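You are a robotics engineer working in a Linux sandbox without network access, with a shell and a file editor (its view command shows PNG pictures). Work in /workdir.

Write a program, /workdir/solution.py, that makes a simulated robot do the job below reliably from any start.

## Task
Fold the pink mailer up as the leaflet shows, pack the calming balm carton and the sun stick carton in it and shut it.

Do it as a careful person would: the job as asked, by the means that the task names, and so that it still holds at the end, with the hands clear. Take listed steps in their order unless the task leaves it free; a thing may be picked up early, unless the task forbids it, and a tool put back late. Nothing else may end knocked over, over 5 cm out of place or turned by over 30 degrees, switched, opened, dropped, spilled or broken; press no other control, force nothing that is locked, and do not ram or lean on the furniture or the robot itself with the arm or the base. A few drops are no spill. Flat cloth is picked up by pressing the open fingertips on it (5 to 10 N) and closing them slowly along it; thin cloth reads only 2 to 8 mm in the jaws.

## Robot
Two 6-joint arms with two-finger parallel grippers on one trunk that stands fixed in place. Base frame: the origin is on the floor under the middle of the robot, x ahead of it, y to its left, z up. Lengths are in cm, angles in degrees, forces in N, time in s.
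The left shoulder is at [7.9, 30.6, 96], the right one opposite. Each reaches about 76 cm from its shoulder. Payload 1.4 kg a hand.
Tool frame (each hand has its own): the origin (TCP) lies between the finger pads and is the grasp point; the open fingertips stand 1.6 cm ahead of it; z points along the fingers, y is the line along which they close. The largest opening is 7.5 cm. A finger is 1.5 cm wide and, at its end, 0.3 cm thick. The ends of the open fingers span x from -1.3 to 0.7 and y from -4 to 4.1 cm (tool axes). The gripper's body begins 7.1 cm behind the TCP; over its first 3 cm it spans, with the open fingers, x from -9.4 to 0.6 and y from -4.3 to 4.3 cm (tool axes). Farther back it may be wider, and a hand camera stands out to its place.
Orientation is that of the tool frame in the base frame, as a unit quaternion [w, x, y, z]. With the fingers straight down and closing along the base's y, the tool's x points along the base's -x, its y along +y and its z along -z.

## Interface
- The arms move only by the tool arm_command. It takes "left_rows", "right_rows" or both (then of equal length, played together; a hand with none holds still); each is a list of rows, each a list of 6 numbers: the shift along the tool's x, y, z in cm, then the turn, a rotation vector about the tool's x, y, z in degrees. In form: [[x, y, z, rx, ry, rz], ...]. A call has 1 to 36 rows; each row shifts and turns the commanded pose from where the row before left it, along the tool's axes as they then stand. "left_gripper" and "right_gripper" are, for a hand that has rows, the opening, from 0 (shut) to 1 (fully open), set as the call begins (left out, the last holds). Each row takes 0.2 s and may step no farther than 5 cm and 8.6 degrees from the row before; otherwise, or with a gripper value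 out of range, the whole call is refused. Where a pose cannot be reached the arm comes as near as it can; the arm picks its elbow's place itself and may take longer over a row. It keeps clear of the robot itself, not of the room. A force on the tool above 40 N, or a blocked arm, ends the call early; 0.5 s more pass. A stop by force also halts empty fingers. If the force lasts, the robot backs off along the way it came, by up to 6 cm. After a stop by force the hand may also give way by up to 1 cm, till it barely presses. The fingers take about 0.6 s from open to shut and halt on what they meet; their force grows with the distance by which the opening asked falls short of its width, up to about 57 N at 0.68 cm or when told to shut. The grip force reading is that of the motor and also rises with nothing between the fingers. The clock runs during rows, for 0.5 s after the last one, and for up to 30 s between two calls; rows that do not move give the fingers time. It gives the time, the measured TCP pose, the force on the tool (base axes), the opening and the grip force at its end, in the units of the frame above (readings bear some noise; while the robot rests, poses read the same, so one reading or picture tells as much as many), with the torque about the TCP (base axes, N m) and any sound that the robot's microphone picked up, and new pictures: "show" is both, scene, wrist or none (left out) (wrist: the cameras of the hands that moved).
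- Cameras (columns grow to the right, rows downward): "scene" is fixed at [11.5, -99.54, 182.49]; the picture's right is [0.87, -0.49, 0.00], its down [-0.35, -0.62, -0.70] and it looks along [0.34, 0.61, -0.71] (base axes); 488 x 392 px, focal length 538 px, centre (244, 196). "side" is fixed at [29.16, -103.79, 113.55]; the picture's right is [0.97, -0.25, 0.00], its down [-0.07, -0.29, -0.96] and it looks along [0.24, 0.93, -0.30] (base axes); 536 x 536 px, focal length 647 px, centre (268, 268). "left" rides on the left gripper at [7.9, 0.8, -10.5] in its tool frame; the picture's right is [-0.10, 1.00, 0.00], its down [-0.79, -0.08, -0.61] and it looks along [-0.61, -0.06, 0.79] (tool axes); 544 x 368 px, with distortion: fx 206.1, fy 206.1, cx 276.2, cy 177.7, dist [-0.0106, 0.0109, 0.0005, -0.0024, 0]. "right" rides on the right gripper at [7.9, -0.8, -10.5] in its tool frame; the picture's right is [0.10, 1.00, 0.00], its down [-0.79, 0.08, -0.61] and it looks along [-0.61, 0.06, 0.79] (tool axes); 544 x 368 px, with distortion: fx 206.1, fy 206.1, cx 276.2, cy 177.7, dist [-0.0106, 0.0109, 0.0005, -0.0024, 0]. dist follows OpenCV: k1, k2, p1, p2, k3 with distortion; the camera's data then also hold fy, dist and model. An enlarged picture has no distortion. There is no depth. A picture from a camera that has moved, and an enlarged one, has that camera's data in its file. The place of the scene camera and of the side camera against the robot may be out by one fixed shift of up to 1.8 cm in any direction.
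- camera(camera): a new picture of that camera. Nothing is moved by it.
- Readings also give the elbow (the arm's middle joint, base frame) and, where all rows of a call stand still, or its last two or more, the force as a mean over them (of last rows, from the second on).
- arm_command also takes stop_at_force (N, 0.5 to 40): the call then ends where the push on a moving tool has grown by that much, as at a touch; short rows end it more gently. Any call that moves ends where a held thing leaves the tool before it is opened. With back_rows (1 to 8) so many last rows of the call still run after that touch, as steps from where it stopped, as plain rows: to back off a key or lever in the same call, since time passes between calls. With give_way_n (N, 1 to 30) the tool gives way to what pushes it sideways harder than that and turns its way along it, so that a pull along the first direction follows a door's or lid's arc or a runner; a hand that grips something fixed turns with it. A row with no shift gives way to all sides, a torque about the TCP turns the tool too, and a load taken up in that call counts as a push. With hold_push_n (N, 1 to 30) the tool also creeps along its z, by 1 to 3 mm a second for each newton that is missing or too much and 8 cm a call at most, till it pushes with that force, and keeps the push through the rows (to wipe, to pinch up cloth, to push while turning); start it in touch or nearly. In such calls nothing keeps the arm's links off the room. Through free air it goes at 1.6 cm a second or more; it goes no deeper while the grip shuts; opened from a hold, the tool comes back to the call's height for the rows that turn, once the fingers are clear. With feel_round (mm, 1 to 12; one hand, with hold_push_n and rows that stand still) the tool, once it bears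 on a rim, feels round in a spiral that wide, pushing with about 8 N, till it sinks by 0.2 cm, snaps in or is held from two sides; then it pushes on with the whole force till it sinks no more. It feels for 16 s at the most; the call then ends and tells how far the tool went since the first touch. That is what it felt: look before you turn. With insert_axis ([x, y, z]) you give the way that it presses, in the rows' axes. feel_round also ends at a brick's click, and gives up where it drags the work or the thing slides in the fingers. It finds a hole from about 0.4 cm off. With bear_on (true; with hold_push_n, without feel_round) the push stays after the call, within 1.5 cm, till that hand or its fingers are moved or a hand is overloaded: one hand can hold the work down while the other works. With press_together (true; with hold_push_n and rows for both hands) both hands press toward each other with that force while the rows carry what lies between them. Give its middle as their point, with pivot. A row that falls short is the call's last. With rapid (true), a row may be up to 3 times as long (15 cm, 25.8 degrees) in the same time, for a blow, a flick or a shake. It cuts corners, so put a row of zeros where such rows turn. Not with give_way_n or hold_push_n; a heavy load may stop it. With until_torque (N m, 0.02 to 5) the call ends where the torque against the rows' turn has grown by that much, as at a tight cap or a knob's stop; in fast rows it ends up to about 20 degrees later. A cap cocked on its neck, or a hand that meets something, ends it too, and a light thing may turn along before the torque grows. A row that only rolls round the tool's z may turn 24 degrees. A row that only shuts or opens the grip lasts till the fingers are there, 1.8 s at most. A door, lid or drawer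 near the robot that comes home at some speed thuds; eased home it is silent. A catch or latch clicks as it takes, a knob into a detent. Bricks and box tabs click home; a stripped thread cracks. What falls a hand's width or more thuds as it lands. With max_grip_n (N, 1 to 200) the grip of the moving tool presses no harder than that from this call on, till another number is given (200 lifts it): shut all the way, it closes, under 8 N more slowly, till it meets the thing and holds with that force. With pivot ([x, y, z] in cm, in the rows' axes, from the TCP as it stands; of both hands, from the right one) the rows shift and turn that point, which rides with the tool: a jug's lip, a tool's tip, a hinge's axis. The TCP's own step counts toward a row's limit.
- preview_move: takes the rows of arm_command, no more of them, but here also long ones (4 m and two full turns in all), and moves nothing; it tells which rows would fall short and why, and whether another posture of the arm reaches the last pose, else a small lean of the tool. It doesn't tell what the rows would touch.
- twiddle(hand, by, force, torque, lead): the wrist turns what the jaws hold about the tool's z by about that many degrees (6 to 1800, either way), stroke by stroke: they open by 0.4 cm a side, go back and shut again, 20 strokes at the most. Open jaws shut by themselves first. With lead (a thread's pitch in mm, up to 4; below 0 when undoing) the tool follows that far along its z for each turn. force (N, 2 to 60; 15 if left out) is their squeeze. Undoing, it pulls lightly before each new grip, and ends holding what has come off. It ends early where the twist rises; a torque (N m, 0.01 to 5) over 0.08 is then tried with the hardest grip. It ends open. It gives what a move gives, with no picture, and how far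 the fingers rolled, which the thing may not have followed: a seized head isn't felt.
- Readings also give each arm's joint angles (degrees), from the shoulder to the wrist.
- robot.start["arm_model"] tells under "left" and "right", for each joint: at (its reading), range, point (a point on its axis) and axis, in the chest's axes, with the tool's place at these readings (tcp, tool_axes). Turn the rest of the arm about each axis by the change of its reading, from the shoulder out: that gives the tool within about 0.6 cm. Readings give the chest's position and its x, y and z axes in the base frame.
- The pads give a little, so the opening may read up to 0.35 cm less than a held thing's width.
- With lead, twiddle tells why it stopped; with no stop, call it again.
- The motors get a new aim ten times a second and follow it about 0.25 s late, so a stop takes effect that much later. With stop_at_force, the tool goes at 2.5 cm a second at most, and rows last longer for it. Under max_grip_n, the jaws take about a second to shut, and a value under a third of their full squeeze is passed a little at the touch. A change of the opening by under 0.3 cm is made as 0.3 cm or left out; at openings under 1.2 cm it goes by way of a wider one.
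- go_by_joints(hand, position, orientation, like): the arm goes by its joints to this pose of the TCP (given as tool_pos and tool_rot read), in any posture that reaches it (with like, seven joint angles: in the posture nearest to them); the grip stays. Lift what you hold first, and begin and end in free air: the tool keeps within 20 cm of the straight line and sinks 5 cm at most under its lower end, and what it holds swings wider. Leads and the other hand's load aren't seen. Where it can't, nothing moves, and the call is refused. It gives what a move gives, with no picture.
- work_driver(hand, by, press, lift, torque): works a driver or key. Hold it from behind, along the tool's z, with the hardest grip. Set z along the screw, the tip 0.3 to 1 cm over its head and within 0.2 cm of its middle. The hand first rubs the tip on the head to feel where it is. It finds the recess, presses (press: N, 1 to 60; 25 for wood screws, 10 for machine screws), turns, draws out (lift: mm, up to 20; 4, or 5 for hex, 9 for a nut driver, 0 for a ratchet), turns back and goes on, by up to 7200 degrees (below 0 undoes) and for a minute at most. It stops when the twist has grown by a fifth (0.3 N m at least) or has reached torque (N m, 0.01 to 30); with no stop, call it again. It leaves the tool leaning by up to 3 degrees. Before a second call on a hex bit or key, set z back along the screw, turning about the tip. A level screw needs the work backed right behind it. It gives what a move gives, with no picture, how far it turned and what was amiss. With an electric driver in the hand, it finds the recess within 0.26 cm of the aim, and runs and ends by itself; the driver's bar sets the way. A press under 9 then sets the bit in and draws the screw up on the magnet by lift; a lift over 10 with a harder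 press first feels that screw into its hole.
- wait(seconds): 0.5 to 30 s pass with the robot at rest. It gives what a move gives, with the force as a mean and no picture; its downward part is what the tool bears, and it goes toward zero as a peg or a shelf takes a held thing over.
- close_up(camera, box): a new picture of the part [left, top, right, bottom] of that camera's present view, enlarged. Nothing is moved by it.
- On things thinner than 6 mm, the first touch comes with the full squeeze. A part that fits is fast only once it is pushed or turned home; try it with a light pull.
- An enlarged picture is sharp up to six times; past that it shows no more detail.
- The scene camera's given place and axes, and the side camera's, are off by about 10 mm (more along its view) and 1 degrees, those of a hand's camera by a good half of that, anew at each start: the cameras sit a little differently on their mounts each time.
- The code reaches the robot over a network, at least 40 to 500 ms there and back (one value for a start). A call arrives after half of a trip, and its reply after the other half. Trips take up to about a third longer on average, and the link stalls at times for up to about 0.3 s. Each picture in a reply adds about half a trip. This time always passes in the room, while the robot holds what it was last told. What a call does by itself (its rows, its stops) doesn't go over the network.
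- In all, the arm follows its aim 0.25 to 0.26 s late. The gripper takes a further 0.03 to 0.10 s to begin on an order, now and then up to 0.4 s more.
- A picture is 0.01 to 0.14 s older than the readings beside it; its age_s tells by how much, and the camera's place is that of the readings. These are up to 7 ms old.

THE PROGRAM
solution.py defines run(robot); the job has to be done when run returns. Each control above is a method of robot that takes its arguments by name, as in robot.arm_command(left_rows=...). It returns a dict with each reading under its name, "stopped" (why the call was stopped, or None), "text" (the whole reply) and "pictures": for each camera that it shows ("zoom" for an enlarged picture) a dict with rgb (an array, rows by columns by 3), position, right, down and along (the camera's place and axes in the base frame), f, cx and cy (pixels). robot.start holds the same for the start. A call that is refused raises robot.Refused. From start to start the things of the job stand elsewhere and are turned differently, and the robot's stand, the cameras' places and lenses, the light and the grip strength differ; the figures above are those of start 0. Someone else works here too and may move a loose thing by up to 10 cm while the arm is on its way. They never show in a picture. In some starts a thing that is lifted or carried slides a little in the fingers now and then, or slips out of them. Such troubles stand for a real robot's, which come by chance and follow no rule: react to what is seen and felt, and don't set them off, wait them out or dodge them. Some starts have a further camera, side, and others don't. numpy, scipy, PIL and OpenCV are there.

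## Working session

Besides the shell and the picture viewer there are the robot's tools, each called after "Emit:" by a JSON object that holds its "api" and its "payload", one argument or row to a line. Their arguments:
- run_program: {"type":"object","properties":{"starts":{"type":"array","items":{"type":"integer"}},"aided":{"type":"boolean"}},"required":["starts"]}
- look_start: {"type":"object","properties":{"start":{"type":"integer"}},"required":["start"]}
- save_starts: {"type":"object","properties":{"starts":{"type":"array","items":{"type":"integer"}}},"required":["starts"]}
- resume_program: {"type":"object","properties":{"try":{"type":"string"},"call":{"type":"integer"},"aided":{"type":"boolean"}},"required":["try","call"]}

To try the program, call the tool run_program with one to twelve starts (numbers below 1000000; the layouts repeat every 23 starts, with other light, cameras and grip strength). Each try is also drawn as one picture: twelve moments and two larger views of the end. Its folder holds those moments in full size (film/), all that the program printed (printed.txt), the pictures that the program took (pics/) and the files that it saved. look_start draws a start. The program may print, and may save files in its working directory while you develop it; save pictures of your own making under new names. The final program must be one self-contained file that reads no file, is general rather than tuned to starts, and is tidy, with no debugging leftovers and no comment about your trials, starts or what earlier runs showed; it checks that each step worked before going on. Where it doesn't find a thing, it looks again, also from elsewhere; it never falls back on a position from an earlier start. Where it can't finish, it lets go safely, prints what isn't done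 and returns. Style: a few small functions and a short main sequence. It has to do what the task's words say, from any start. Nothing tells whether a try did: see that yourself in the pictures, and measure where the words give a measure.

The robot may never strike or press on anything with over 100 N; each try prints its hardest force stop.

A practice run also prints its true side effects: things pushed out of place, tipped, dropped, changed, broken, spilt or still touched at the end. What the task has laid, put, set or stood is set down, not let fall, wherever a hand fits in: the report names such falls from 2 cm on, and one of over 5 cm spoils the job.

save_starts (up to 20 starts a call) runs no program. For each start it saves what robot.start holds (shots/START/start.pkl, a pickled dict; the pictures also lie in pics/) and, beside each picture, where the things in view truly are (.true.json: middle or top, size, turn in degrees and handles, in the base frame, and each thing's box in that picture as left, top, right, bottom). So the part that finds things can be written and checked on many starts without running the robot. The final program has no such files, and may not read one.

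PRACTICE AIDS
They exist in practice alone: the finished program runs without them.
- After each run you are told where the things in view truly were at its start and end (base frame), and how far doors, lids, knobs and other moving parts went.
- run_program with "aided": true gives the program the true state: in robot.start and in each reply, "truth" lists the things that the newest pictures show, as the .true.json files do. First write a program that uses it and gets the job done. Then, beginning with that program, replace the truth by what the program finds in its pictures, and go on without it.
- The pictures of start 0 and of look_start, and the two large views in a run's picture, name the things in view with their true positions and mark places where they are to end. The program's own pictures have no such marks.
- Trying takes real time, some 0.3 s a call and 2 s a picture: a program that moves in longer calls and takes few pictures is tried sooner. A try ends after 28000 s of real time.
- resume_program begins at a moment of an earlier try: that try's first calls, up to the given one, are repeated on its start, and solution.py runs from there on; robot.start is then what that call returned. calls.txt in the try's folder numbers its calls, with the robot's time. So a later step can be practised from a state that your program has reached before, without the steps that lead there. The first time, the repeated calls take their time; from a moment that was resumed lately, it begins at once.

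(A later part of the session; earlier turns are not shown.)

```bash
cd /workdir; cat dev/arm.py dev/dbg.py
```

```text
# ---------------------------------------------------------------- the hands
TIP = A([.05, 0, 1.85])                                  # end of the shut fingers, tool axes
DOWN = A([[0, -1, 0], [-1, 0, 0], [0, 0, -1.]])         # fingers down, camera toward the mailer's front
STIFFNESS = (75, 75, 75, 10, 10, 10)                    # N m / rad, from the shoulder to the wrist


class Cell:
    """The robot, its last readings and what is known of the mailer."""

    def __init__(self, robot):
        self.robot, self.reading, self.mailer = robot, robot.start, None
        self.hands = self.left, self.right = Hand(self, 'left'), Hand(self, 'right')
        self.quarter = 0                                 # turn from the mailer's axes to the working axes

    def frame(self):
        return Mailer(self.mailer.origin, self.mailer.axes @ Rz(self.quarter))

    def move(self, ways, grips=(), step=3., turn=7., **options):
        """Takes hands along lists of poses; False if a force or a limit cut that short."""
        rows = {hand: hand.rows(way, step, turn) for hand, way in ways.items()}
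        count = max(map(len, rows.values()))
        options.update({hand.name + '_gripper': width / 7.5 for hand, width in dict(grips).items()})
        for i in range(0, count, 36):
            self.reading = self.robot.arm_command(**options, **{
                hand.name + '_rows': (r + [[0.] * 6] * (count - len(r)))[i:i + 36] for hand, r in rows.items()})
            if self.reading['stopped'] or 'out of reach' in self.reading['text']:
                for hand in ways:
                    hand.aim = hand.read()
                return False
        return True


class Hand:
    """Places are given for the right hand in the mailer's frame; the left hand mirrors them."""

    def __init__(self, cell, name):
        self.cell, self.name, self.side = cell, name, 1 if name == 'right' else -1
        self.aim = self.read()
        self.mount, self.skew, self.lift = np.zeros(3), np.eye(3), 0.     # errors of camera and readings

    def read(self):
        w, *xyz = self.cell.reading[self.name + '_tool_rot']
        return A(self.cell.reading[self.name + '_tool_pos'], float), Rotation.from_quat([*xyz, w]).as_matrix()

    def width(self):
        return self.cell.reading[self.name + '_grip_width']

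    def true(self):
        """The tool's pose, corrected by what the camera has shown."""
        p, R = self.read()
        return p + R @ TIP + self.lift * UP - R @ self.skew @ TIP, R @ self.skew

    def where(self, point=TIP):
        (p, R), m = self.true(), self.cell.frame()
        return (p + R @ (A(point) * [1, self.side, 1]) - m.origin) @ m.axes * [self.side, 1, 1]

    def force(self):
        return A(self.cell.reading[self.name + '_ft_force']) @ self.cell.frame().axes * [self.side, 1, 1]

    def joints(self, p, R):
        """A point on each joint's axis and its direction, with the tool at this pose."""
        hub = A([6, -30 * self.side, 96.])
        wrist = p - R @ [4.4, 0, 16.6]
        out = (wrist - hub) * [1, 1, 0] / norm((wrist - hub)[:2])
        across = np.cross(UP, out)
        link = R[:, 2] - across * (across @ R[:, 2])
        link /= norm(link)
        shoulder, forearm_end = hub + 2 * out, wrist - 7.4 * link
        span = forearm_end - shoulder
        bend = np.arccos(np.clip((span @ span + 26.4 ** 2 - 25.2 ** 2) / (2 * 26.4 * norm(span)), -1, 1))
        elbow = shoulder + 26.4 * rv(-np.degrees(bend) * across) @ span / norm(span)
        return [(hub, UP), (shoulder, across), (elbow, across), (forearm_end, across),
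                (wrist, np.cross(link, across)), (wrist, R[:, 2])]

    def pose(self, x, y, z, lean=0, pitch=0, spin=0, point=TIP, push=(0, 0, 0), frame=None):
        """The aim that puts a point of the fingers at this place, pushing there with this force.
        The hand leans to its own side by lean and toward the mailer's front by pitch."""
        frame = frame or self.cell.frame()
        axes, point = frame.axes * [self.side, 1, 1], A(point) * [1, self.side, 1]
        R = axes @ rv([pitch, 0, 0]) @ rv([0, lean, 0]) @ Rz(spin) @ DOWN * [1, self.side, 1]
        tip = frame.origin + axes @ [x, y, z] - self.lift * UP + R @ (TIP - point)
        R = R @ self.skew.T
        shift, twist = np.zeros(3), np.zeros(3)
        for (on, axis), k in zip(self.joints(tip - R @ TIP, R), STIFFNESS):
            give = axis @ np.cross(tip + R @ (point - TIP) - on, axes @ push) / 100 / k
            shift, twist = shift + give * np.cross(axis, tip - on), twist + give * axis
        R = rv(np.degrees(twist)) @ R
        return tip + shift - R @ TIP, R

    def rows(self, way, step, turn):
        rows, (p, R) = [], self.aim
        for goal, facing in way:
            twist = vr(R.T @ facing)
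            count = int(max(norm(goal - p) / step, norm(twist) / turn)) + 1
            for _ in range(count):
                rows.append([float(v) for v in (*R.T @ (goal - p) / count, *twist / count)])
                R = R @ rv(twist / count)
            p = goal
        self.aim = p, R
        return rows

    def move(self, *way, grip=None, **options):
        return self.cell.move({self: way}, {} if grip is None else {self: grip}, **options)

    def above(self, height):
        p, R = self.read()
        return p + height * UP, R

    def view(self):
        """A picture from the hand's camera, with the camera where it truly is."""
        view = View(self.cell.robot.camera(camera=self.name)['pictures'][self.name])
        (p, R), (q, S) = self.read(), self.true()
        view.eye = q + S @ R.T @ (view.eye + self.mount @ view.axes - p)
        view.axes = view.axes @ R @ S.T
        return view

    def find_mount(self):
        """The camera's true place on the hand follows from where it sees the open fingertips."""
        self.mount = np.zeros(3)
        view, (p, R), half = self.view(), self.true(), self.width() / 2 + .15
        tips = p + A([[.65, -half, 1.6], [.65, half, 1.6]]) @ R.T
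        pixels = fingertips(view, view.project(tips))
        if pixels is not None:
            self.mount = view.axes @ (eye_from_tips(view, tips, pixels) - view.eye)
        return pixels is not None and norm(self.mount) < 3

    def adopt(self, seen):
        """Takes the mailer as seen; any tilt or height of it is an error of this hand's readings."""
        (p, R), level = self.true(), rv(np.degrees(np.cross(seen.axes[:, 2], UP)))
        tip = p + R @ TIP
        origin = tip + level @ (seen.origin - tip)
        self.skew, self.lift = self.skew @ R.T @ level @ R, self.lift + TABLE - origin[2]
        self.cell.mailer = Mailer([*origin[:2], TABLE], Rz(heading(level @ seen.axes)), seen.angles)

import pickle
np.set_printoptions(precision=1, suppress=True, linewidth=200)
MOUNT={}; LOG=[]; SEEN={}
SH={'front wall':'F','back wall':'B','lid':'L','tuck flap':'T'}
ORDER='F B L T lG rG lFE rFE lBE rBE lO lW lI rO rW rI'.split()
LONG={'F':'front','B':'back','L':'lid','T':'tuck'}
for s,n in(('l','left '),('r','right ')): LONG.update({s+k:n+v for k,v in dict(G='wing',FE='front ear',BE='back ear',O='outer',W='top',I='inner').items()})
def short(n):
    n=n[12:]
    if n in SH: return SH[n]
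    s,r=n.split(' ',1); return s[0]+{'front ear':'FE','back ear':'BE','outer wall':'O','wall top':'W','inner wall':'I','lid wing':'G'}[r]
def thing(r,n):
    t=[t for t in r.get('truth') or [] if t['name']==n]; return t[0] if t else None
def now(r): return {short(t['name']):t['now'] for t in r.get('truth') or [] if 'now' in t}
def state(r):
    d=now(r); m=thing(r,'pink mailer'); o=''
    if m:
        k=(*m['centre'][:2],m['yaw'],m.get('tilt'))
        if np.abs(A(k)-SEEN.get('m',0)).max()>.25: o='M%.1f,%.1f y%.0f t%s '%k; SEEN['m']=k
    o+=' '.join('%s=%.0f'%(k,d[k]) for k in ORDER if k in d and abs(d[k]-SEEN.get(k,0))>.9)
    SEEN.update({k:v for k,v in d.items() if abs(v-SEEN.get(k,0))>.9}); return '# '+o
class Spy:
    def __init__(s,r): s.r=r; s.start=r.start; s.Refused=r.Refused; s.n=0; s.pic=r.start; s.angles={LONG[k]:v for k,v in now(r.start).items()}
    def __getattr__(s,k):
        def f(**a):
            r=getattr(s.r,k)(**a); s.n+=1; t=r.get('text','')
            if r.get('pictures'): s.pic=r; s.angles.update({LONG[k]:v for k,v in now(r).items()})
            bad=[l[:5]+l[l.find('('):] for l in t.split('\n') if 'out of reach' in l]
            if r.get('stopped') or bad: print('  !!',s.n,(r.get('stopped') or '')[:100],bad)
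            for l in t.split('\n'):
                if 'sound' in l or 'hear' in l or 'click' in l: print('  ~',s.n,l[:120])
            return r
        return f
def truth_mailer(c):
    t=thing(c.robot.pic,'pink mailer'); return Mailer([*t['centre'][:2],74],Rz(t['yaw']),c.robot.angles)
def peek(h,tag='',point=TIP,take=False,scene=False):
    c=h.cell; v=h.view(); g=c.mailer.bent(c.robot.angles); m,q=fit(v,g,doubt=(1.,2.)); p,R=h.true(); st=state(c.robot.pic)
    LOG.append((c.robot.n,tag,h.name,c.robot.pic,v.eye,v.axes,g.origin,g.axes,dict(c.robot.angles)))
    at=(p+R@(A(point)*[1,h.side,1])-m.origin)@m.axes@Rz(c.quarter)*[h.side,1,1]
    if tag: print(c.robot.n,tag,h.name[0],'[%.2f %.1f %.2f]'%tuple(at),'read',h.where(point),'F',h.force().round().astype(int),'q%.1f'%q,st)
    if take and q>.55 and m.axes[2,2]>.99: h.adopt(m)
    elif take: print(c.robot.n,'not adopted q%.2f'%q)
    if scene: c.robot.camera(camera='side' if 'side' in c.robot.start.get('pictures',{'side':1}) else 'scene')
    return at
def dump(): pickle.dump(LOG,open('log.pkl','wb'))
FWD=Mailer([0,0,74],Rz(-90))
def home(h): return h.pose(27,31,18,frame=FWD)
def begin(robot,**known):
    c=Cell(Spy(robot)); c.robot.angles={**{LONG[k]:v for k,v in known.items()},**c.robot.angles}; c.move({h:[h.above(3),home(h)] for h in c.hands},{h:7.5 for h in c.hands})
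    for h in c.hands:
        h.find_mount()
        if MOUNT: h.mount=A(MOUNT[h.name])
    c.robot.camera(camera='scene'); t=c.mailer=truth_mailer(c)
    for h in c.hands:
        v=h.view(); m,q=fit(v,t.bent(c.robot.angles),reaches=(20,14,9,6,4,2,2)); h.adopt(m); R=h.true()[1]
        h.skew=h.skew@R.T@Rz(wrap(heading(t.axes)-heading(c.mailer.axes)))@R
        print(h.name,'mount',h.mount,'skew',vr(h.skew),'lift %.2f q%.2f'%(h.lift,q))
    c.mailer=t.bent(c.robot.angles); c.quarter=90*round(wrap(-90-heading(t.axes))/90)
    return c,c.left,c.right
```

```bash
cd /workdir; cat dev/ops.py; cat dev/e24.py; ls dev
```

```text
def pin(h,x,y,lean=40,pitch=5,z=.3,f=15,high=4,side=(0,0),spin=0):
    z+=.3*sin(lean)
    h.move(h.pose(x,y,z+high,lean,pitch,spin),grip=0); peek(h,take=True)
    h.move(h.pose(x,y,z+.2,lean,pitch,spin),step=1); press(h,(x,y,z,lean,pitch,spin),f)
def press(h,at,f):
    push=0; felt=0
    for _ in range(6):
        push+=np.clip((f-felt)/1.8,-6,6); h.move(h.pose(*at,push=(0,0,-push)),step=.7); felt=h.cell.reading[h.name+'_ft_force'][2]
        if abs(felt-f)<3.5: break
    print('press',round(push),round(felt))
def unpin(h,d=9): h.move(h.above(.5),h.above(d),step=2)
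def arc(r,a,t=.45): return r*cos(a)+t*sin(a),.15+r*sin(a)-t*cos(a)
def allnow(c,tag=''):
    d={}
    for cam in ('side','scene','left','right'): d.update(now(c.robot.camera(camera=cam)))
    print(c.robot.n,tag,'t=%.0f'%c.reading['time'],' '.join('%s=%.1f'%(k,d[k]) for k in ORDER if k in d and abs(d[k])>1.5),state(c.robot.pic)[:24])
def spot(panel,x,y,off,**ang):
    t,s=Mailer([0,0,0],np.eye(3),{LONG[k]:v for k,v in ang.items()}).frames(); k=NAMES.index(LONG[panel])
    return t[k]@[x,y,off]+s[k],t[k][:,2]
def follow(h,way,tag='',limit=16,off=None,look=(),tol=.5,tries=2):
    """way: (at, orient, push, point, grip)"""
    off=np.zeros(3) if off is None else off
    for i,(at,o,push,point,w) in enumerate(way):
        for k in range(tries):
            h.move(h.pose(*(A(at)+off),*o,point=point,push=push),step=1.5,grip=w)
            f=h.force(); err=A(at)-h.where(point)+.08*A(push)
            if norm(f)>limit: break
            off=off+.7*err; off*=min(1,3.5/max(norm(off),1e-6))
            if norm(err)<tol: break
        if i in look or i-len(way) in look: peek(h,tag+str(i),point,take=True); print('     want',A(at),'off',off)
        if norm(f)>limit: print('limit',i,f); break
    return off
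def nudge(h,B):
    def g(a,x=6.8,F=0,d=-.6):
        p,n=spot('B',x,5.65+4.6,d,B=a); return h.pose(*p,52,-3,push=F*n)
    h.move(h.pose(17,6,8,55,0),g(B,13,0,-2.2),g(B,6.8,0,-2.2),step=2); h.move(*[g(a,F=3) for a in np.linspace(B,96,5)],step=.7); peek(h,'nudged')
    h.move(g(70),step=.4); h.move(g(70,14,0,-1.5),h.pose(20,2,10,50,10),step=2); peek(h,'after')
def side(h,o,y=-1,pitch=28):
    def g(a,F=1.5):
        u,z=arc(11.6,a); return (8.83+u,y,z),(55,pitch,0),(-F*sin(a),0,F*cos(a)),TIP,0
    def cup(psi,lean,w,F=2.5,r=5.):
        return (8.83-.69*sin(psi/2)-r*sin(psi)+.2*cos(psi),y,6.45+.69*cos(psi/2)+r*cos(psi)+.2*sin(psi)),(lean,pitch,0),(-F*cos(psi),0,-F*sin(psi)),(.05,w/2,1.85),w
    h.move(h.pose(25,-3.8,8,55,pitch),h.pose(24,-3.8,2,55,pitch),grip=0); peek(h,take=True)
    p,R=o.aim; o.move((p+5.5*UP,R),step=1); peek(h,'lifted')
    h.move(h.pose(23.5,-3.8,.9,55,pitch),h.pose(20,-3.8,.9,55,pitch,push=(-1,0,0)),step=1.5); o.move((p,R),step=1); peek(h,'under',take=True)
    follow(h,[g(a) for a in (20,45,70,88)],'a',look=(-1,),tries=1)
    off=follow(h,[cup(*k) for k in ((10,55,3),(25,55,6),(42,52,7.4),(60,45,7.4),(75,38,7.4),(90,28,7.4),(105,20,6.8),(120,14,6),(135,10,5),(150,6,3.8))],'p',look=(1,3,5,7,9))
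    P=(0,0,1.85)
    h.move(h.pose(8.48,y,2.3,0,pitch,point=P),h.pose(8.48,y,2.3,0,pitch,point=P),grip=0,max_grip_n=30); peek(h,'pinch',P,scene=1); print(h.width())
    h.move(h.pose(8.48,y,2.3,0,pitch,point=P,push=(0,0,-8)),max_grip_n=200,grip=0); allnow(h.cell,'pinched'); print(h.width())
    h.move(h.pose(8.48,y,2.3,0,pitch,point=P),grip=3); h.move(h.pose(8.5,y-5,12,3,pitch),h.pose(18,y-5,14,25,20)); peek(h,'done')

def peel2(h,hinge,edge,y,name,push,lead,lean=9,end=64):
    T=(.05,-3.75,1.85); g=lambda x,z,F=(0,0,0):h.pose(x,y,z,lean,0,0,T,F); x0=edge+.8; L=edge-hinge
    h.move(g(x0,8),g(x0,1.5),grip=7.5); peek(h,'',T,True)
    h.move(g(x0,.5),g(x0,-.1,(0,0,-3)),g(edge,-.1,(-2,0,-3)),g(edge,-.1,(-push-1,0,-2)),step=.6); b=peek(h,'',T); f=h.force()
    out=[]
    for a0,a1 in ((0,32),(40,end)):
        h.move(*[g(hinge+L*cos(a),L*sin(a),(-push*cos(a)-lead*sin(a),0,-push*sin(a)+lead*cos(a))) for a in range(a0,a1+1,8)],step=1); p=peek(h,'',T); out.append('%.1f,%.1f:%d'%(p[0]-hinge,p[2],h.cell.robot.angles[LONG[name]]))
    h.move(g(hinge+L*cos(end)+1,L+2),g(x0,L+2),step=2); peek(h,'',T); rest=h.cell.robot.angles[LONG[name]]
    print(name,push,'at %.2f %.2f'%(b[0]-edge,b[2]),f.round(),out,'rest %.0f'%rest); return rest

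def park(h,name,to):
    g=lambda f,z:h.pose(0,0,z,frame=f)
    for cam,z in (('scene',14),(h.name,7),(h.name,4)):
        t=thing(h.cell.robot.camera(camera=cam),name); f=Mailer([*t['centre'][:2],74],Rz(wrap(t['yaw']+90,180)-90)); h.move(g(f,z),grip=7.5)
    h.move(g(f,.6),step=1.5); h.move(g(f,.6),grip=0,max_grip_n=8); print(h.width())
    e=Mailer([*to,74],Rz(-90)); h.move(g(f,5),g(e,5),g(e,.8),step=2); h.move(g(e,.8),g(e,.8),grip=7.5,max_grip_n=200); h.move(g(e,14))
def wall_pose(a,y,r):
    u,z=arc(r,a,.3); return (5.65+u,y,z),(np.interp(a,(90,150),(55,38)),8,0)
def wall_way(y,angles,r=5.5):
    F=lambda a:np.interp(a,(20,90,135,150),(1,3.5,5,12))
    return [(*wall_pose(a,y,r),(-F(a)*sin(a),0,F(a)*cos(a)),TIP,0) for a in angles]
def wall_back_off(h,y,top):
    h.move(*[h.pose(*wall_pose(a,y,5)[0],*wall_pose(a,y,5)[1]) for a in range(top,59,-10)],h.pose(18,y,5,55,8),step=1.2)
def under(h,edge,y):
    h.move(h.pose(edge+2,y,7,55),h.pose(edge+1.4,y,1.2,55),grip=0); peek(h,take=True)
    h.move(h.pose(edge+1,y,.5,55),h.pose(edge-1.2,y,.6,55,push=(-1.5,0,0)),step=1.2); peek(h,'under')
def front(h,o):
    pin(o,2.5,0,38,0,f=22)
    for push in (11,13):
        if peel2(h,5.65,11.85,-3,'F',push,4,end=56)>14: break
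    under(h,11.85,-2.5); follow(h,wall_way(-2.5,(20,40,60,80,100,118,133)),'f',14,look=(-1,)); wall_back_off(h,-2.5,120); peek(h,'rest'); unpin(o)
def back(h,o):
    h.move(h.pose(30,0,12,9)); o.move(o.pose(12,0,14,40),o.pose(-15,0,12,42,5)); pin(o,-19,0,42,5,f=22)
    for push in (11,13):
        if peel2(h,22.91,28.55,0,'T',push,4,end=48)>14: break
    o.move(o.above(.5),o.pose(-15,0,12,42,5),o.pose(1,1,12,20)); pin(o,2.3,1.5,20,0,f=22,high=8)
    under(h,28.55,-1); h.move(*[h.pose(x,-2.5,z,55,8) for x,z in ((26,4),(22,8),(17,9.5))],step=1.5); peek(h,'l1',scene=1)
    h.move(*[h.pose(x,-2.5,z,55,8,push=(-2,0,1.5)) for x,z in ((12.5,8),(9,5.2))],step=1.5); peek(h,'l2',scene=1)
    follow(h,wall_way(-2.5,(68,84,100,112,123,133,143,150,156,160),5.7),'b',23,look=(2,4,6,-3,-2,-1),tries=3); print(state(h.cell.robot.camera(camera='scene')))
    wall_back_off(h,-2.5,150); peek(h,'rest'); o.move(o.above(.5),o.pose(3,1,10,20),o.pose(14,0,16,25),step=2)
def hold_pose(h,z=0,y=0,F=0,m=None): return h.pose(2.5,-5.65-y,4.3+z,47,0,90,point=(0,0,0),push=(0,0,-F),frame=m or h.cell.mailer)
def grip_front(h,F):
    dy=4.3/np.tan(np.radians(F))
    h.move(h.pose(9,-7,17,47,0,90,frame=h.cell.mailer),hold_pose(h,5,dy),grip=6); peek(h,take=True)
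    h.move(hold_pose(h,0,dy),step=1.5); h.move(*[hold_pose(h,0,.5*dy)]*3,grip=0); print('grip',h.width())
def bear(h):
    h.move(hold_pose(h),step=1.5); peek(h,take=True); p,R=h.aim; h.move((p+hold_pose(h,F=7)[0]-hold_pose(h)[0],R)); peek(h,'held',(0,0,0),take=True)
def turn_to_front(h,x=42):
    c=h.cell; m=c.mailer; a=heading(m.axes); d=wrap(-90-a); ms=[Mailer(m.origin+t*(A([x,0,74])-m.origin),Rz(a+t*d),m.angles) for t in np.linspace(0,1,7)]
    h.move(*[hold_pose(h,1.5,m=k) for k in ms],step=1.5,turn=4); c.mailer=ms[-1]; c.quarter=0
def ear(h,end,W=90,E0=0):
    n='FE' if end<0 else 'BE'
    def g(E,r=3.6,u=2.,F=2.,up=0):
        o=(50,10,-30) if end<0 else [np.interp(E,(0,60,110,160),k) for k in ((50,45,45,36),(0,45,45,40),(0,-50,-50,-58))]
        p,d=spot('r'+n,8.48+r,end*(5.65+u),-.6,**{'r'+n:E,n[0]:W}); return h.pose(p[0],p[1],max(p[2],1.6)+up,*o,push=F*d)
    r=6.3 if end>0 else 4.8; h.move(h.pose(19,end*8,10,50,5),g(-60,r+2,2,0,4),grip=0); peek(h,take=True); h.move(g(-72,r,2,0),step=1.5)
    h.move(*[g(E) for E in range(-45,91,15)],step=1.5); peek(h,'e90')
    h.move(*[g(E) for E in range(105,166,12)],step=1.5); peek(h,'e160')
    h.move(*[g(E,F=0) for E in range(150,59,-15)],g(60,7,2,0,7),step=2); peek(h,'rest')
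def run(robot):
    c,L,R=begin(robot)
    park(R,'sun stick carton',(30,-48)); park(L,'calming balm carton',(30,48)); c.move({x:[home(x)] for x in c.hands})
    front(L,R); print('resume',c.robot.n); back(R,L); allnow(c); print('resume',c.robot.n)
    L.move(L.pose(34,-8,18,25)); R.move(R.pose(22,-8,14,45,15),R.pose(14,-15,24,20,20,30),R.pose(0,-14,22,10,30,30))
    grip_front(R,c.robot.angles['front']); turn_to_front(R); bear(R); print('resume',c.robot.n)
    L.move(L.pose(22,0,14,45,10)); ear(L,1,88); ear(L,-1); nudge(L,c.robot.angles['back']); allnow(c); print('resume',c.robot.n)
    side(L,R); allnow(c)
    dump()
a2.py
a3.py
a4.py
a5.py
a6.py
arm.py
b.sh
base0.py
base1.py
dbg.py
e1.py
e10.py
e11.py
e12.py
e13.py
e14.py
e15.py
e16.py
e17.py
e18.py
e19.py
e2.py
e20.py
e21.py
e22.py
e23.py
e24.py
e3.py
e4.py
e5.py
e6.py
e7.py
e8.py
e9.py
g1.py
g2.py
g3.py
g4.py
g5.py
g6.py
g7.py
g8.py
geo.py
head.py
lg.py
mont.py
ops.py
ops_old.py
t.py
vis.py
vt.py
```

```bash
cd /workdir; cat dev/geo.py; cat dev/t.py; cat dev/vt.py dev/mont.py dev/lg.py
```

```text
for f in 'head vis arm'.split(): exec(open('/workdir/dev/%s.py'%f).read())
from scipy.ndimage import distance_transform_edt as edt
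import itertools
np.set_printoptions(precision=1,suppress=True,linewidth=200)
G=.2; LO=A([-13,-9,-28.]); SHP=(140,90,165); _S={}
def solid(w):
    if w not in _S:
        x,y,z=np.meshgrid(*[LO[i]+G*np.arange(SHP[i]) for i in range(3)],indexing='ij'); ay=abs(y)
        xmin=np.interp(z,(-5.5,-4.3,-3,1.6),(-9.4,-6.3,-4.5,-.55)); t=np.interp(z,(-5.4,-1.2,1.6),(2.4,.65,.25))
        s=(z<=1.65)&(z>=-7.1)&(x<=.65)&(x>=xmin)&(ay>=w/2-.1)&(ay<=np.minimum(w/2+t,max(4.3,w/2+.7)))
        s|=(z<=-6.3)&(z>=-10.1)&(x<=.65)&(x>=-9.4)&(ay<=np.where(z<-7.1,4.3,max(w/2+.5,2.4)))
        s|=(z<=-10)&(z>=-22)&((x+4.4)**2+y*y<3.1**2)
        s|=(abs(z+12.3)<.5)&(x>-4)&(x<8)&(ay<.8); s|=((x-8.6)**2+(z+11.4)**2<1.8**2)&(ay<2)
        pts=np.c_[x[s],y[s],z[s]]; _S[w]=((edt(~s)-edt(s)+s*.5-.5*~s)*G).astype(np.float32),pts[np.random.default_rng(0).choice(len(pts),2500)]
    return _S[w]
def sdf(w,p,R,pts):
    q=((pts-p)@R-LO)/G; ok=((q>0)&(q<A(SHP)-1)).all(1); d=np.full(len(pts),5.); i=np.round(q[ok]).astype(int); d[ok]=solid(w)[0][i[:,0],i[:,1],i[:,2]]; return d
g=np.stack(np.meshgrid(np.arange(-22.2,22.3,.45),np.arange(-12,29,.45)),-1).reshape(-1,2); k=panel_at(g); PX=np.r_[g[k>=0],RIM]; PK=np.r_[k[k>=0],RIM_OF]
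def cloud(m):
    t,s=m.frames(); return np.einsum('nij,nj->ni',t[PK][:,:,:2],PX)+s[PK]
LONG={'F':'front','B':'back','L':'lid','T':'tuck'}
for s,n in(('l','left '),('r','right ')): LONG.update({s+k:n+v for k,v in dict(G='wing',FE='front ear',BE='back ear',O='outer',W='top',I='inner').items()})
SHORT={v:k for k,v in LONG.items()}; SHORT['base']='base'
def M(x=44,y=0,yaw=-90,**a):
    d={}
    for k,v in a.items():
        for kk in ([k] if k in LONG else ['l'+k,'r'+k]): d[LONG[kk]]=v
    return Mailer([x,y,74],Rz(yaw),d)
class C: pass
def hands(m=None):
    c=C(); c.reading={s+'_tool_'+k:v for s in('left','right') for k,v in(('pos',[0,0,0]),('rot',[1,0,0,0]))}; c.mailer=m; c.quarter=0; c.frame=lambda:Mailer(c.mailer.origin,c.mailer.axes@Rz(c.quarter)); return c,Hand(c,'left'),Hand(c,'right')
def ik(h,p,R):
    J=h.joints(p,R); hub,sh,el,fe,wr=[j[0] for j in J[:5]]; ac=J[1][1]; out=np.cross(ac,UP); ang=lambda v:np.degrees(np.arctan2(v@out,v[2]))
    q1=ang(el-sh); q3=wrap(ang(fe-el)-q1+13.76); q4=wrap(ang(wr-fe)-q1-q3); q5=90+np.degrees(np.arcsin(R[:,2]@ac)); ref=J[4][1]
    ref=ref*np.sign(np.cross(ac,wr-fe)@ref); q6=np.degrees(np.arctan2(np.cross(ref,R[:,0])@R[:,2],ref@R[:,0]))
    return dict(reach=51.6-norm(fe-sh),q4=88-abs(q4),q5=88-abs(q5-90),q6=118-abs(q6)),q6
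def check(h,pose,w,m,pts=None):
    p,R=pose; d=sdf(w,p,R,cloud(m) if pts is None else pts)-.15; o={}
    for k in np.unique(PK[d<2.5]): o[SHORT[NAMES[k]]]=d[PK==k].min()
    hp=solid(w)[1]@R.T+p; far=solid(w)[1][:,2]<-.5; o['table']=hp[far,2].min()-74; lo=hp[:,2]<90
    if lo.any(): o['body']=hp[lo,0].min()-21.5
    j=ik(h,p,R)[0]; o.update(reach=j['reach'],q4=j['q4']/4,q6=j['q6']/4,q5=j['q5']/4); return o
def between(a,wa,b,wb): return min(sdf(wa,*a,solid(wb)[1]@b[1].T+b[0]).min(),norm(a[0]-a[1]@[4.4,0,16.6]-b[0]+b[1]@[4.4,0,16.6])-20)
def fmt(o,lim=1.5): return ' '.join('%s%.1f'%(k+':',v) for k,v in sorted(o.items(),key=lambda t:t[1]) if v<lim)
def search(h,stages,skip=(),leans=range(-10,61,10),pitches=range(-20,61,10),spins=range(-90,91,30),top=4,cap=2.):
    """stages: [(mailer,(x,y,z),w,point)] one orientation for all"""
    res=[]; cl=[cloud(s[0]) for s in stages]
    for o in itertools.product(leans,pitches,spins):
        worst={}
        for (m,xyz,w,pt),c in zip(stages,cl):
            for k,v in check(h,h.pose(*xyz,*o,point=pt,frame=m),w,m,c).items(): worst[k]=min(worst.get(k,9),v)
            if min([9]+[v+skip.get(k,0) for k,v in worst.items()])<-.3: break
        else: res.append((min([cap]+[v+skip.get(k,0) for k,v in worst.items()]),o,worst))
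    res.sort(key=lambda r:-r[0])
    for r in res[:top]: print('   ',r[1],fmt(r[2],2))
    return res
def arc(r,a,t=.45): return r*cos(a)+t*sin(a),.15+r*sin(a)-t*cos(a)
def sweep(h,pose,w,ms,tag='',lim=2):
    o={}
    for m in ms:
        for k,v in check(h,pose,w,m).items(): o[k]=min(o.get(k,9),v)
    print(tag,fmt(o,lim))
def spot(panel,x,y,off,**ang):
    t,s=Mailer([0,0,0],np.eye(3),{LONG[k]:v for k,v in ang.items()}).frames(); k=NAMES.index(LONG[panel])
    return t[k]@[x,y,off]+s[k],t[k][:,2]
exec(open('/workdir/dev/vt.py').read())
rows=[];ims=[]
def ortho(v,z=74):
    g=np.stack(np.meshgrid(np.arange(90,5,-.5),np.arange(80,-80,-.5),indexing='ij'),-1); p=np.dstack([g,np.full(g.shape[:2],z)])
    return v.sample(v.rgb,v.project(p))[...,::-1].astype(np.uint8)
for s in range(26):
    st=pickle.load(open('/workdir/shots/%d/start.pkl'%s,'rb'))
    o=[]
    for cam in ('left','right','scene'):
        v=View(st['pictures'][cam]); j=json.load(open('/workdir/shots/%d/pics/000_%s.true.json'%(s,cam))); j=j if isinstance(j,list) else j['things']
        for t in j:
            if 'carton' in t['name'] and 'goal' not in t['name']:
                l,tp,r,b=t['box']; px=v.project(A(t['centre'])); 
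                if not(5<px[0]<v.red.shape[1]-5 and 5<px[1]<v.red.shape[0]-5): continue
                sl=np.s_[max(int(px[1])-8,0):int(px[1])+8,max(int(px[0])-8,0):int(px[0])+8]; red=v.red[sl].ravel(); k=np.argsort(red); k=k[:len(k)//4] if 'balm' in t['name'] else k[-len(k)//4:]
                rows.append((t['name'][0],cam,np.median(red[k]),np.median(v.blue[sl].ravel()[k]),np.median(v.bright[sl].ravel()[k])))
        wood=(v.blue<-.3)&(v.red>.1)&(v.bright>60); rows.append(('w',cam,*np.percentile(v.red[wood],[50,99]),np.percentile(v.blue[wood],1)))
        if cam=='scene' and s<24: ims.append(cv2.putText(ortho(v),str(s),(3,14),0,.5,(0,255,255)))
np.set_printoptions(precision=2)
for n in 'csw':
    for cam in ('left','right','scene'):
        d=A([r[2:] for r in rows if r[:2]==(n,cam)])
        if len(d): print(n,cam,len(d),*np.percentile(d,[0,10,50,90,100],axis=0).T)
mont(ims,'/workdir/m0.png',4,.9)
print([ (s,pickle.load(open('/workdir/shots/%d/start.pkl'%s,'rb'))['left_tool_pos'],pickle.load(open('/workdir/shots/%d/start.pkl'%s,'rb'))['right_tool_pos']) for s in (1,2,5,20)])
for f in 'head vis arm dbg'.split(): exec(open('/workdir/dev/%s.py'%f).read())
import sys,json,time; sys.path.insert(0,'/workdir/dev'); from mont import mont
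def draw(v,m,col=(0,255,0),im=None,k=1):
    if im is None: im=cv2.resize(v.rgb[...,::-1].astype(np.uint8),None,fx=k,fy=k,interpolation=cv2.INTER_CUBIC)
    for p in visible_rim(v,m)[1]: cv2.circle(im,tuple(np.int32(np.round((p+.5)*k-.5))),0 if k==1 else 1,col,-1)
    return im
def entry(e):
    n,tag,h,r,eye,axes,o,ax,ang=e; v=View(r['pictures'][h]); v.eye,v.axes=eye,axes; return v,Mailer(o,ax,ang)
import cv2,numpy as np,sys,os
def mont(files,out,cols=3,scale=1.0,label=True):
    ims=[cv2.imread(x) if isinstance(x,str) else x for x in files]
    if scale!=1: ims=[cv2.resize(i,None,fx=scale,fy=scale,interpolation=cv2.INTER_AREA if scale<1 else cv2.INTER_CUBIC) for i in ims]
    for i,f in zip(ims,files):
        if isinstance(f,str) and label: cv2.putText(i,os.path.basename(f)[:-4],(3,14),0,.5,(0,255,255),1)
    H=max(i.shape[0] for i in ims); W=max(i.shape[1] for i in ims)
    ims=[cv2.copyMakeBorder(i,0,H-i.shape[0],0,W-i.shape[1],0) for i in ims]
    while len(ims)%cols: ims.append(ims[0]*0)
    cv2.imwrite(out,np.vstack([np.hstack(ims[i:i+cols]) for i in range(0,len(ims),cols)]))
if __name__=='__main__':
    mont(sys.argv[3:],'/workdir/m0.png',int(sys.argv[1]),float(sys.argv[2]))
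# python3 dev/lg.py RUN tag tag ... -> m0.png of logged wrist views
exec(open('/workdir/dev/vt.py').read())
import glob
LG=pickle.load(open(glob.glob('/workdir/runs/%s_*/log.pkl'%sys.argv[1])[0],'rb')); ims=[]
for e in LG:
    if e[1] in sys.argv[2:] or str(e[0]) in sys.argv[2:]:
        v,m=entry(e); im=v.rgb[...,::-1].astype(np.uint8).copy(); cv2.putText(im,'%d %s'%e[:2],(4,16),0,.6,(0,255,255),2); ims.append(im)
mont(ims,'/workdir/m0.png',min(3,len(ims)),.8 if len(ims)>2 else 1)
```

View /workdir/start0/pics/000_scene.png

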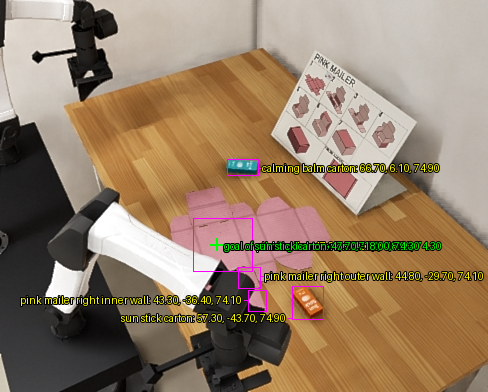

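View /workdir/start0/pics/000_side.png

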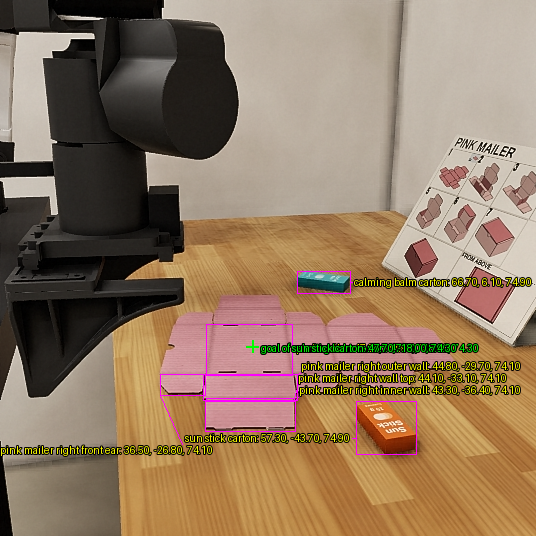

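```bash
cd /workdir; sed -i "s/l,tp,r,b=t\['box'\]; //" dev/t.py; python3 dev/t.py
```

```text
c left 26 [-1.55 -1.45 -1.21  0.05  0.1 ] [-0.17 -0.07  0.04  0.08  0.1 ] [ 29.59  34.84 131.49 191.96 212.86]
c right 12 [-1.53 -1.5  -1.27 -0.03  0.1 ] [-0.1  -0.09  0.02  0.05  0.05] [ 57.16  60.51  90.08 179.49 186.17]
c scene 26 [-1.5  -1.3  -1.05  0.07  0.19] [-0.44 -0.09  0.03  0.06  0.08] [ 13.04  73.84 132.56 188.01 247.78]
s left 10 [0.32 0.34 0.54 0.99 1.28] [-1.29 -1.15 -0.75 -0.53 -0.49] [ 59.16 103.67 164.33 219.76 222.96]
s right 26 [0.19 0.49 0.63 0.87 1.06] [-1.44 -1.31 -0.96 -0.64 -0.17] [ 33.33 112.66 198.24 222.75 231.59]
s scene 26 [0.38 0.57 0.76 0.93 0.96] [-1.36 -1.29 -1.08 -0.8  -0.47] [ 60.23 108.09 142.38 215.46 240.05]
w left 26 [0.25 0.27 0.3  0.33 0.37] [0.35 0.38 0.43 0.48 0.5 ] [-0.75 -0.69 -0.65 -0.62 -0.61]
w right 26 [0.25 0.26 0.28 0.33 0.34] [0.37 0.42 0.53 0.6  0.72] [-1.08 -0.91 -0.68 -0.61 -0.6 ]
w scene 26 [0.24 0.26 0.31 0.34 0.36] [0.4  0.42 0.46 0.55 0.65] [-0.95 -0.79 -0.68 -0.66 -0.63]
[(1, [32.54, 8.17, 95.21], [21.57, -51.08, 100.64]), (2, [32.16, 9.06, 95.33], [31.91, -53.25, 95.31]), (5, [33.68, 29.76, 99.62], [30.56, -38.37, 94.98]), (20, [23.87, 49.43, 99.92], [28.14, -43.52, 99.65])]
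```

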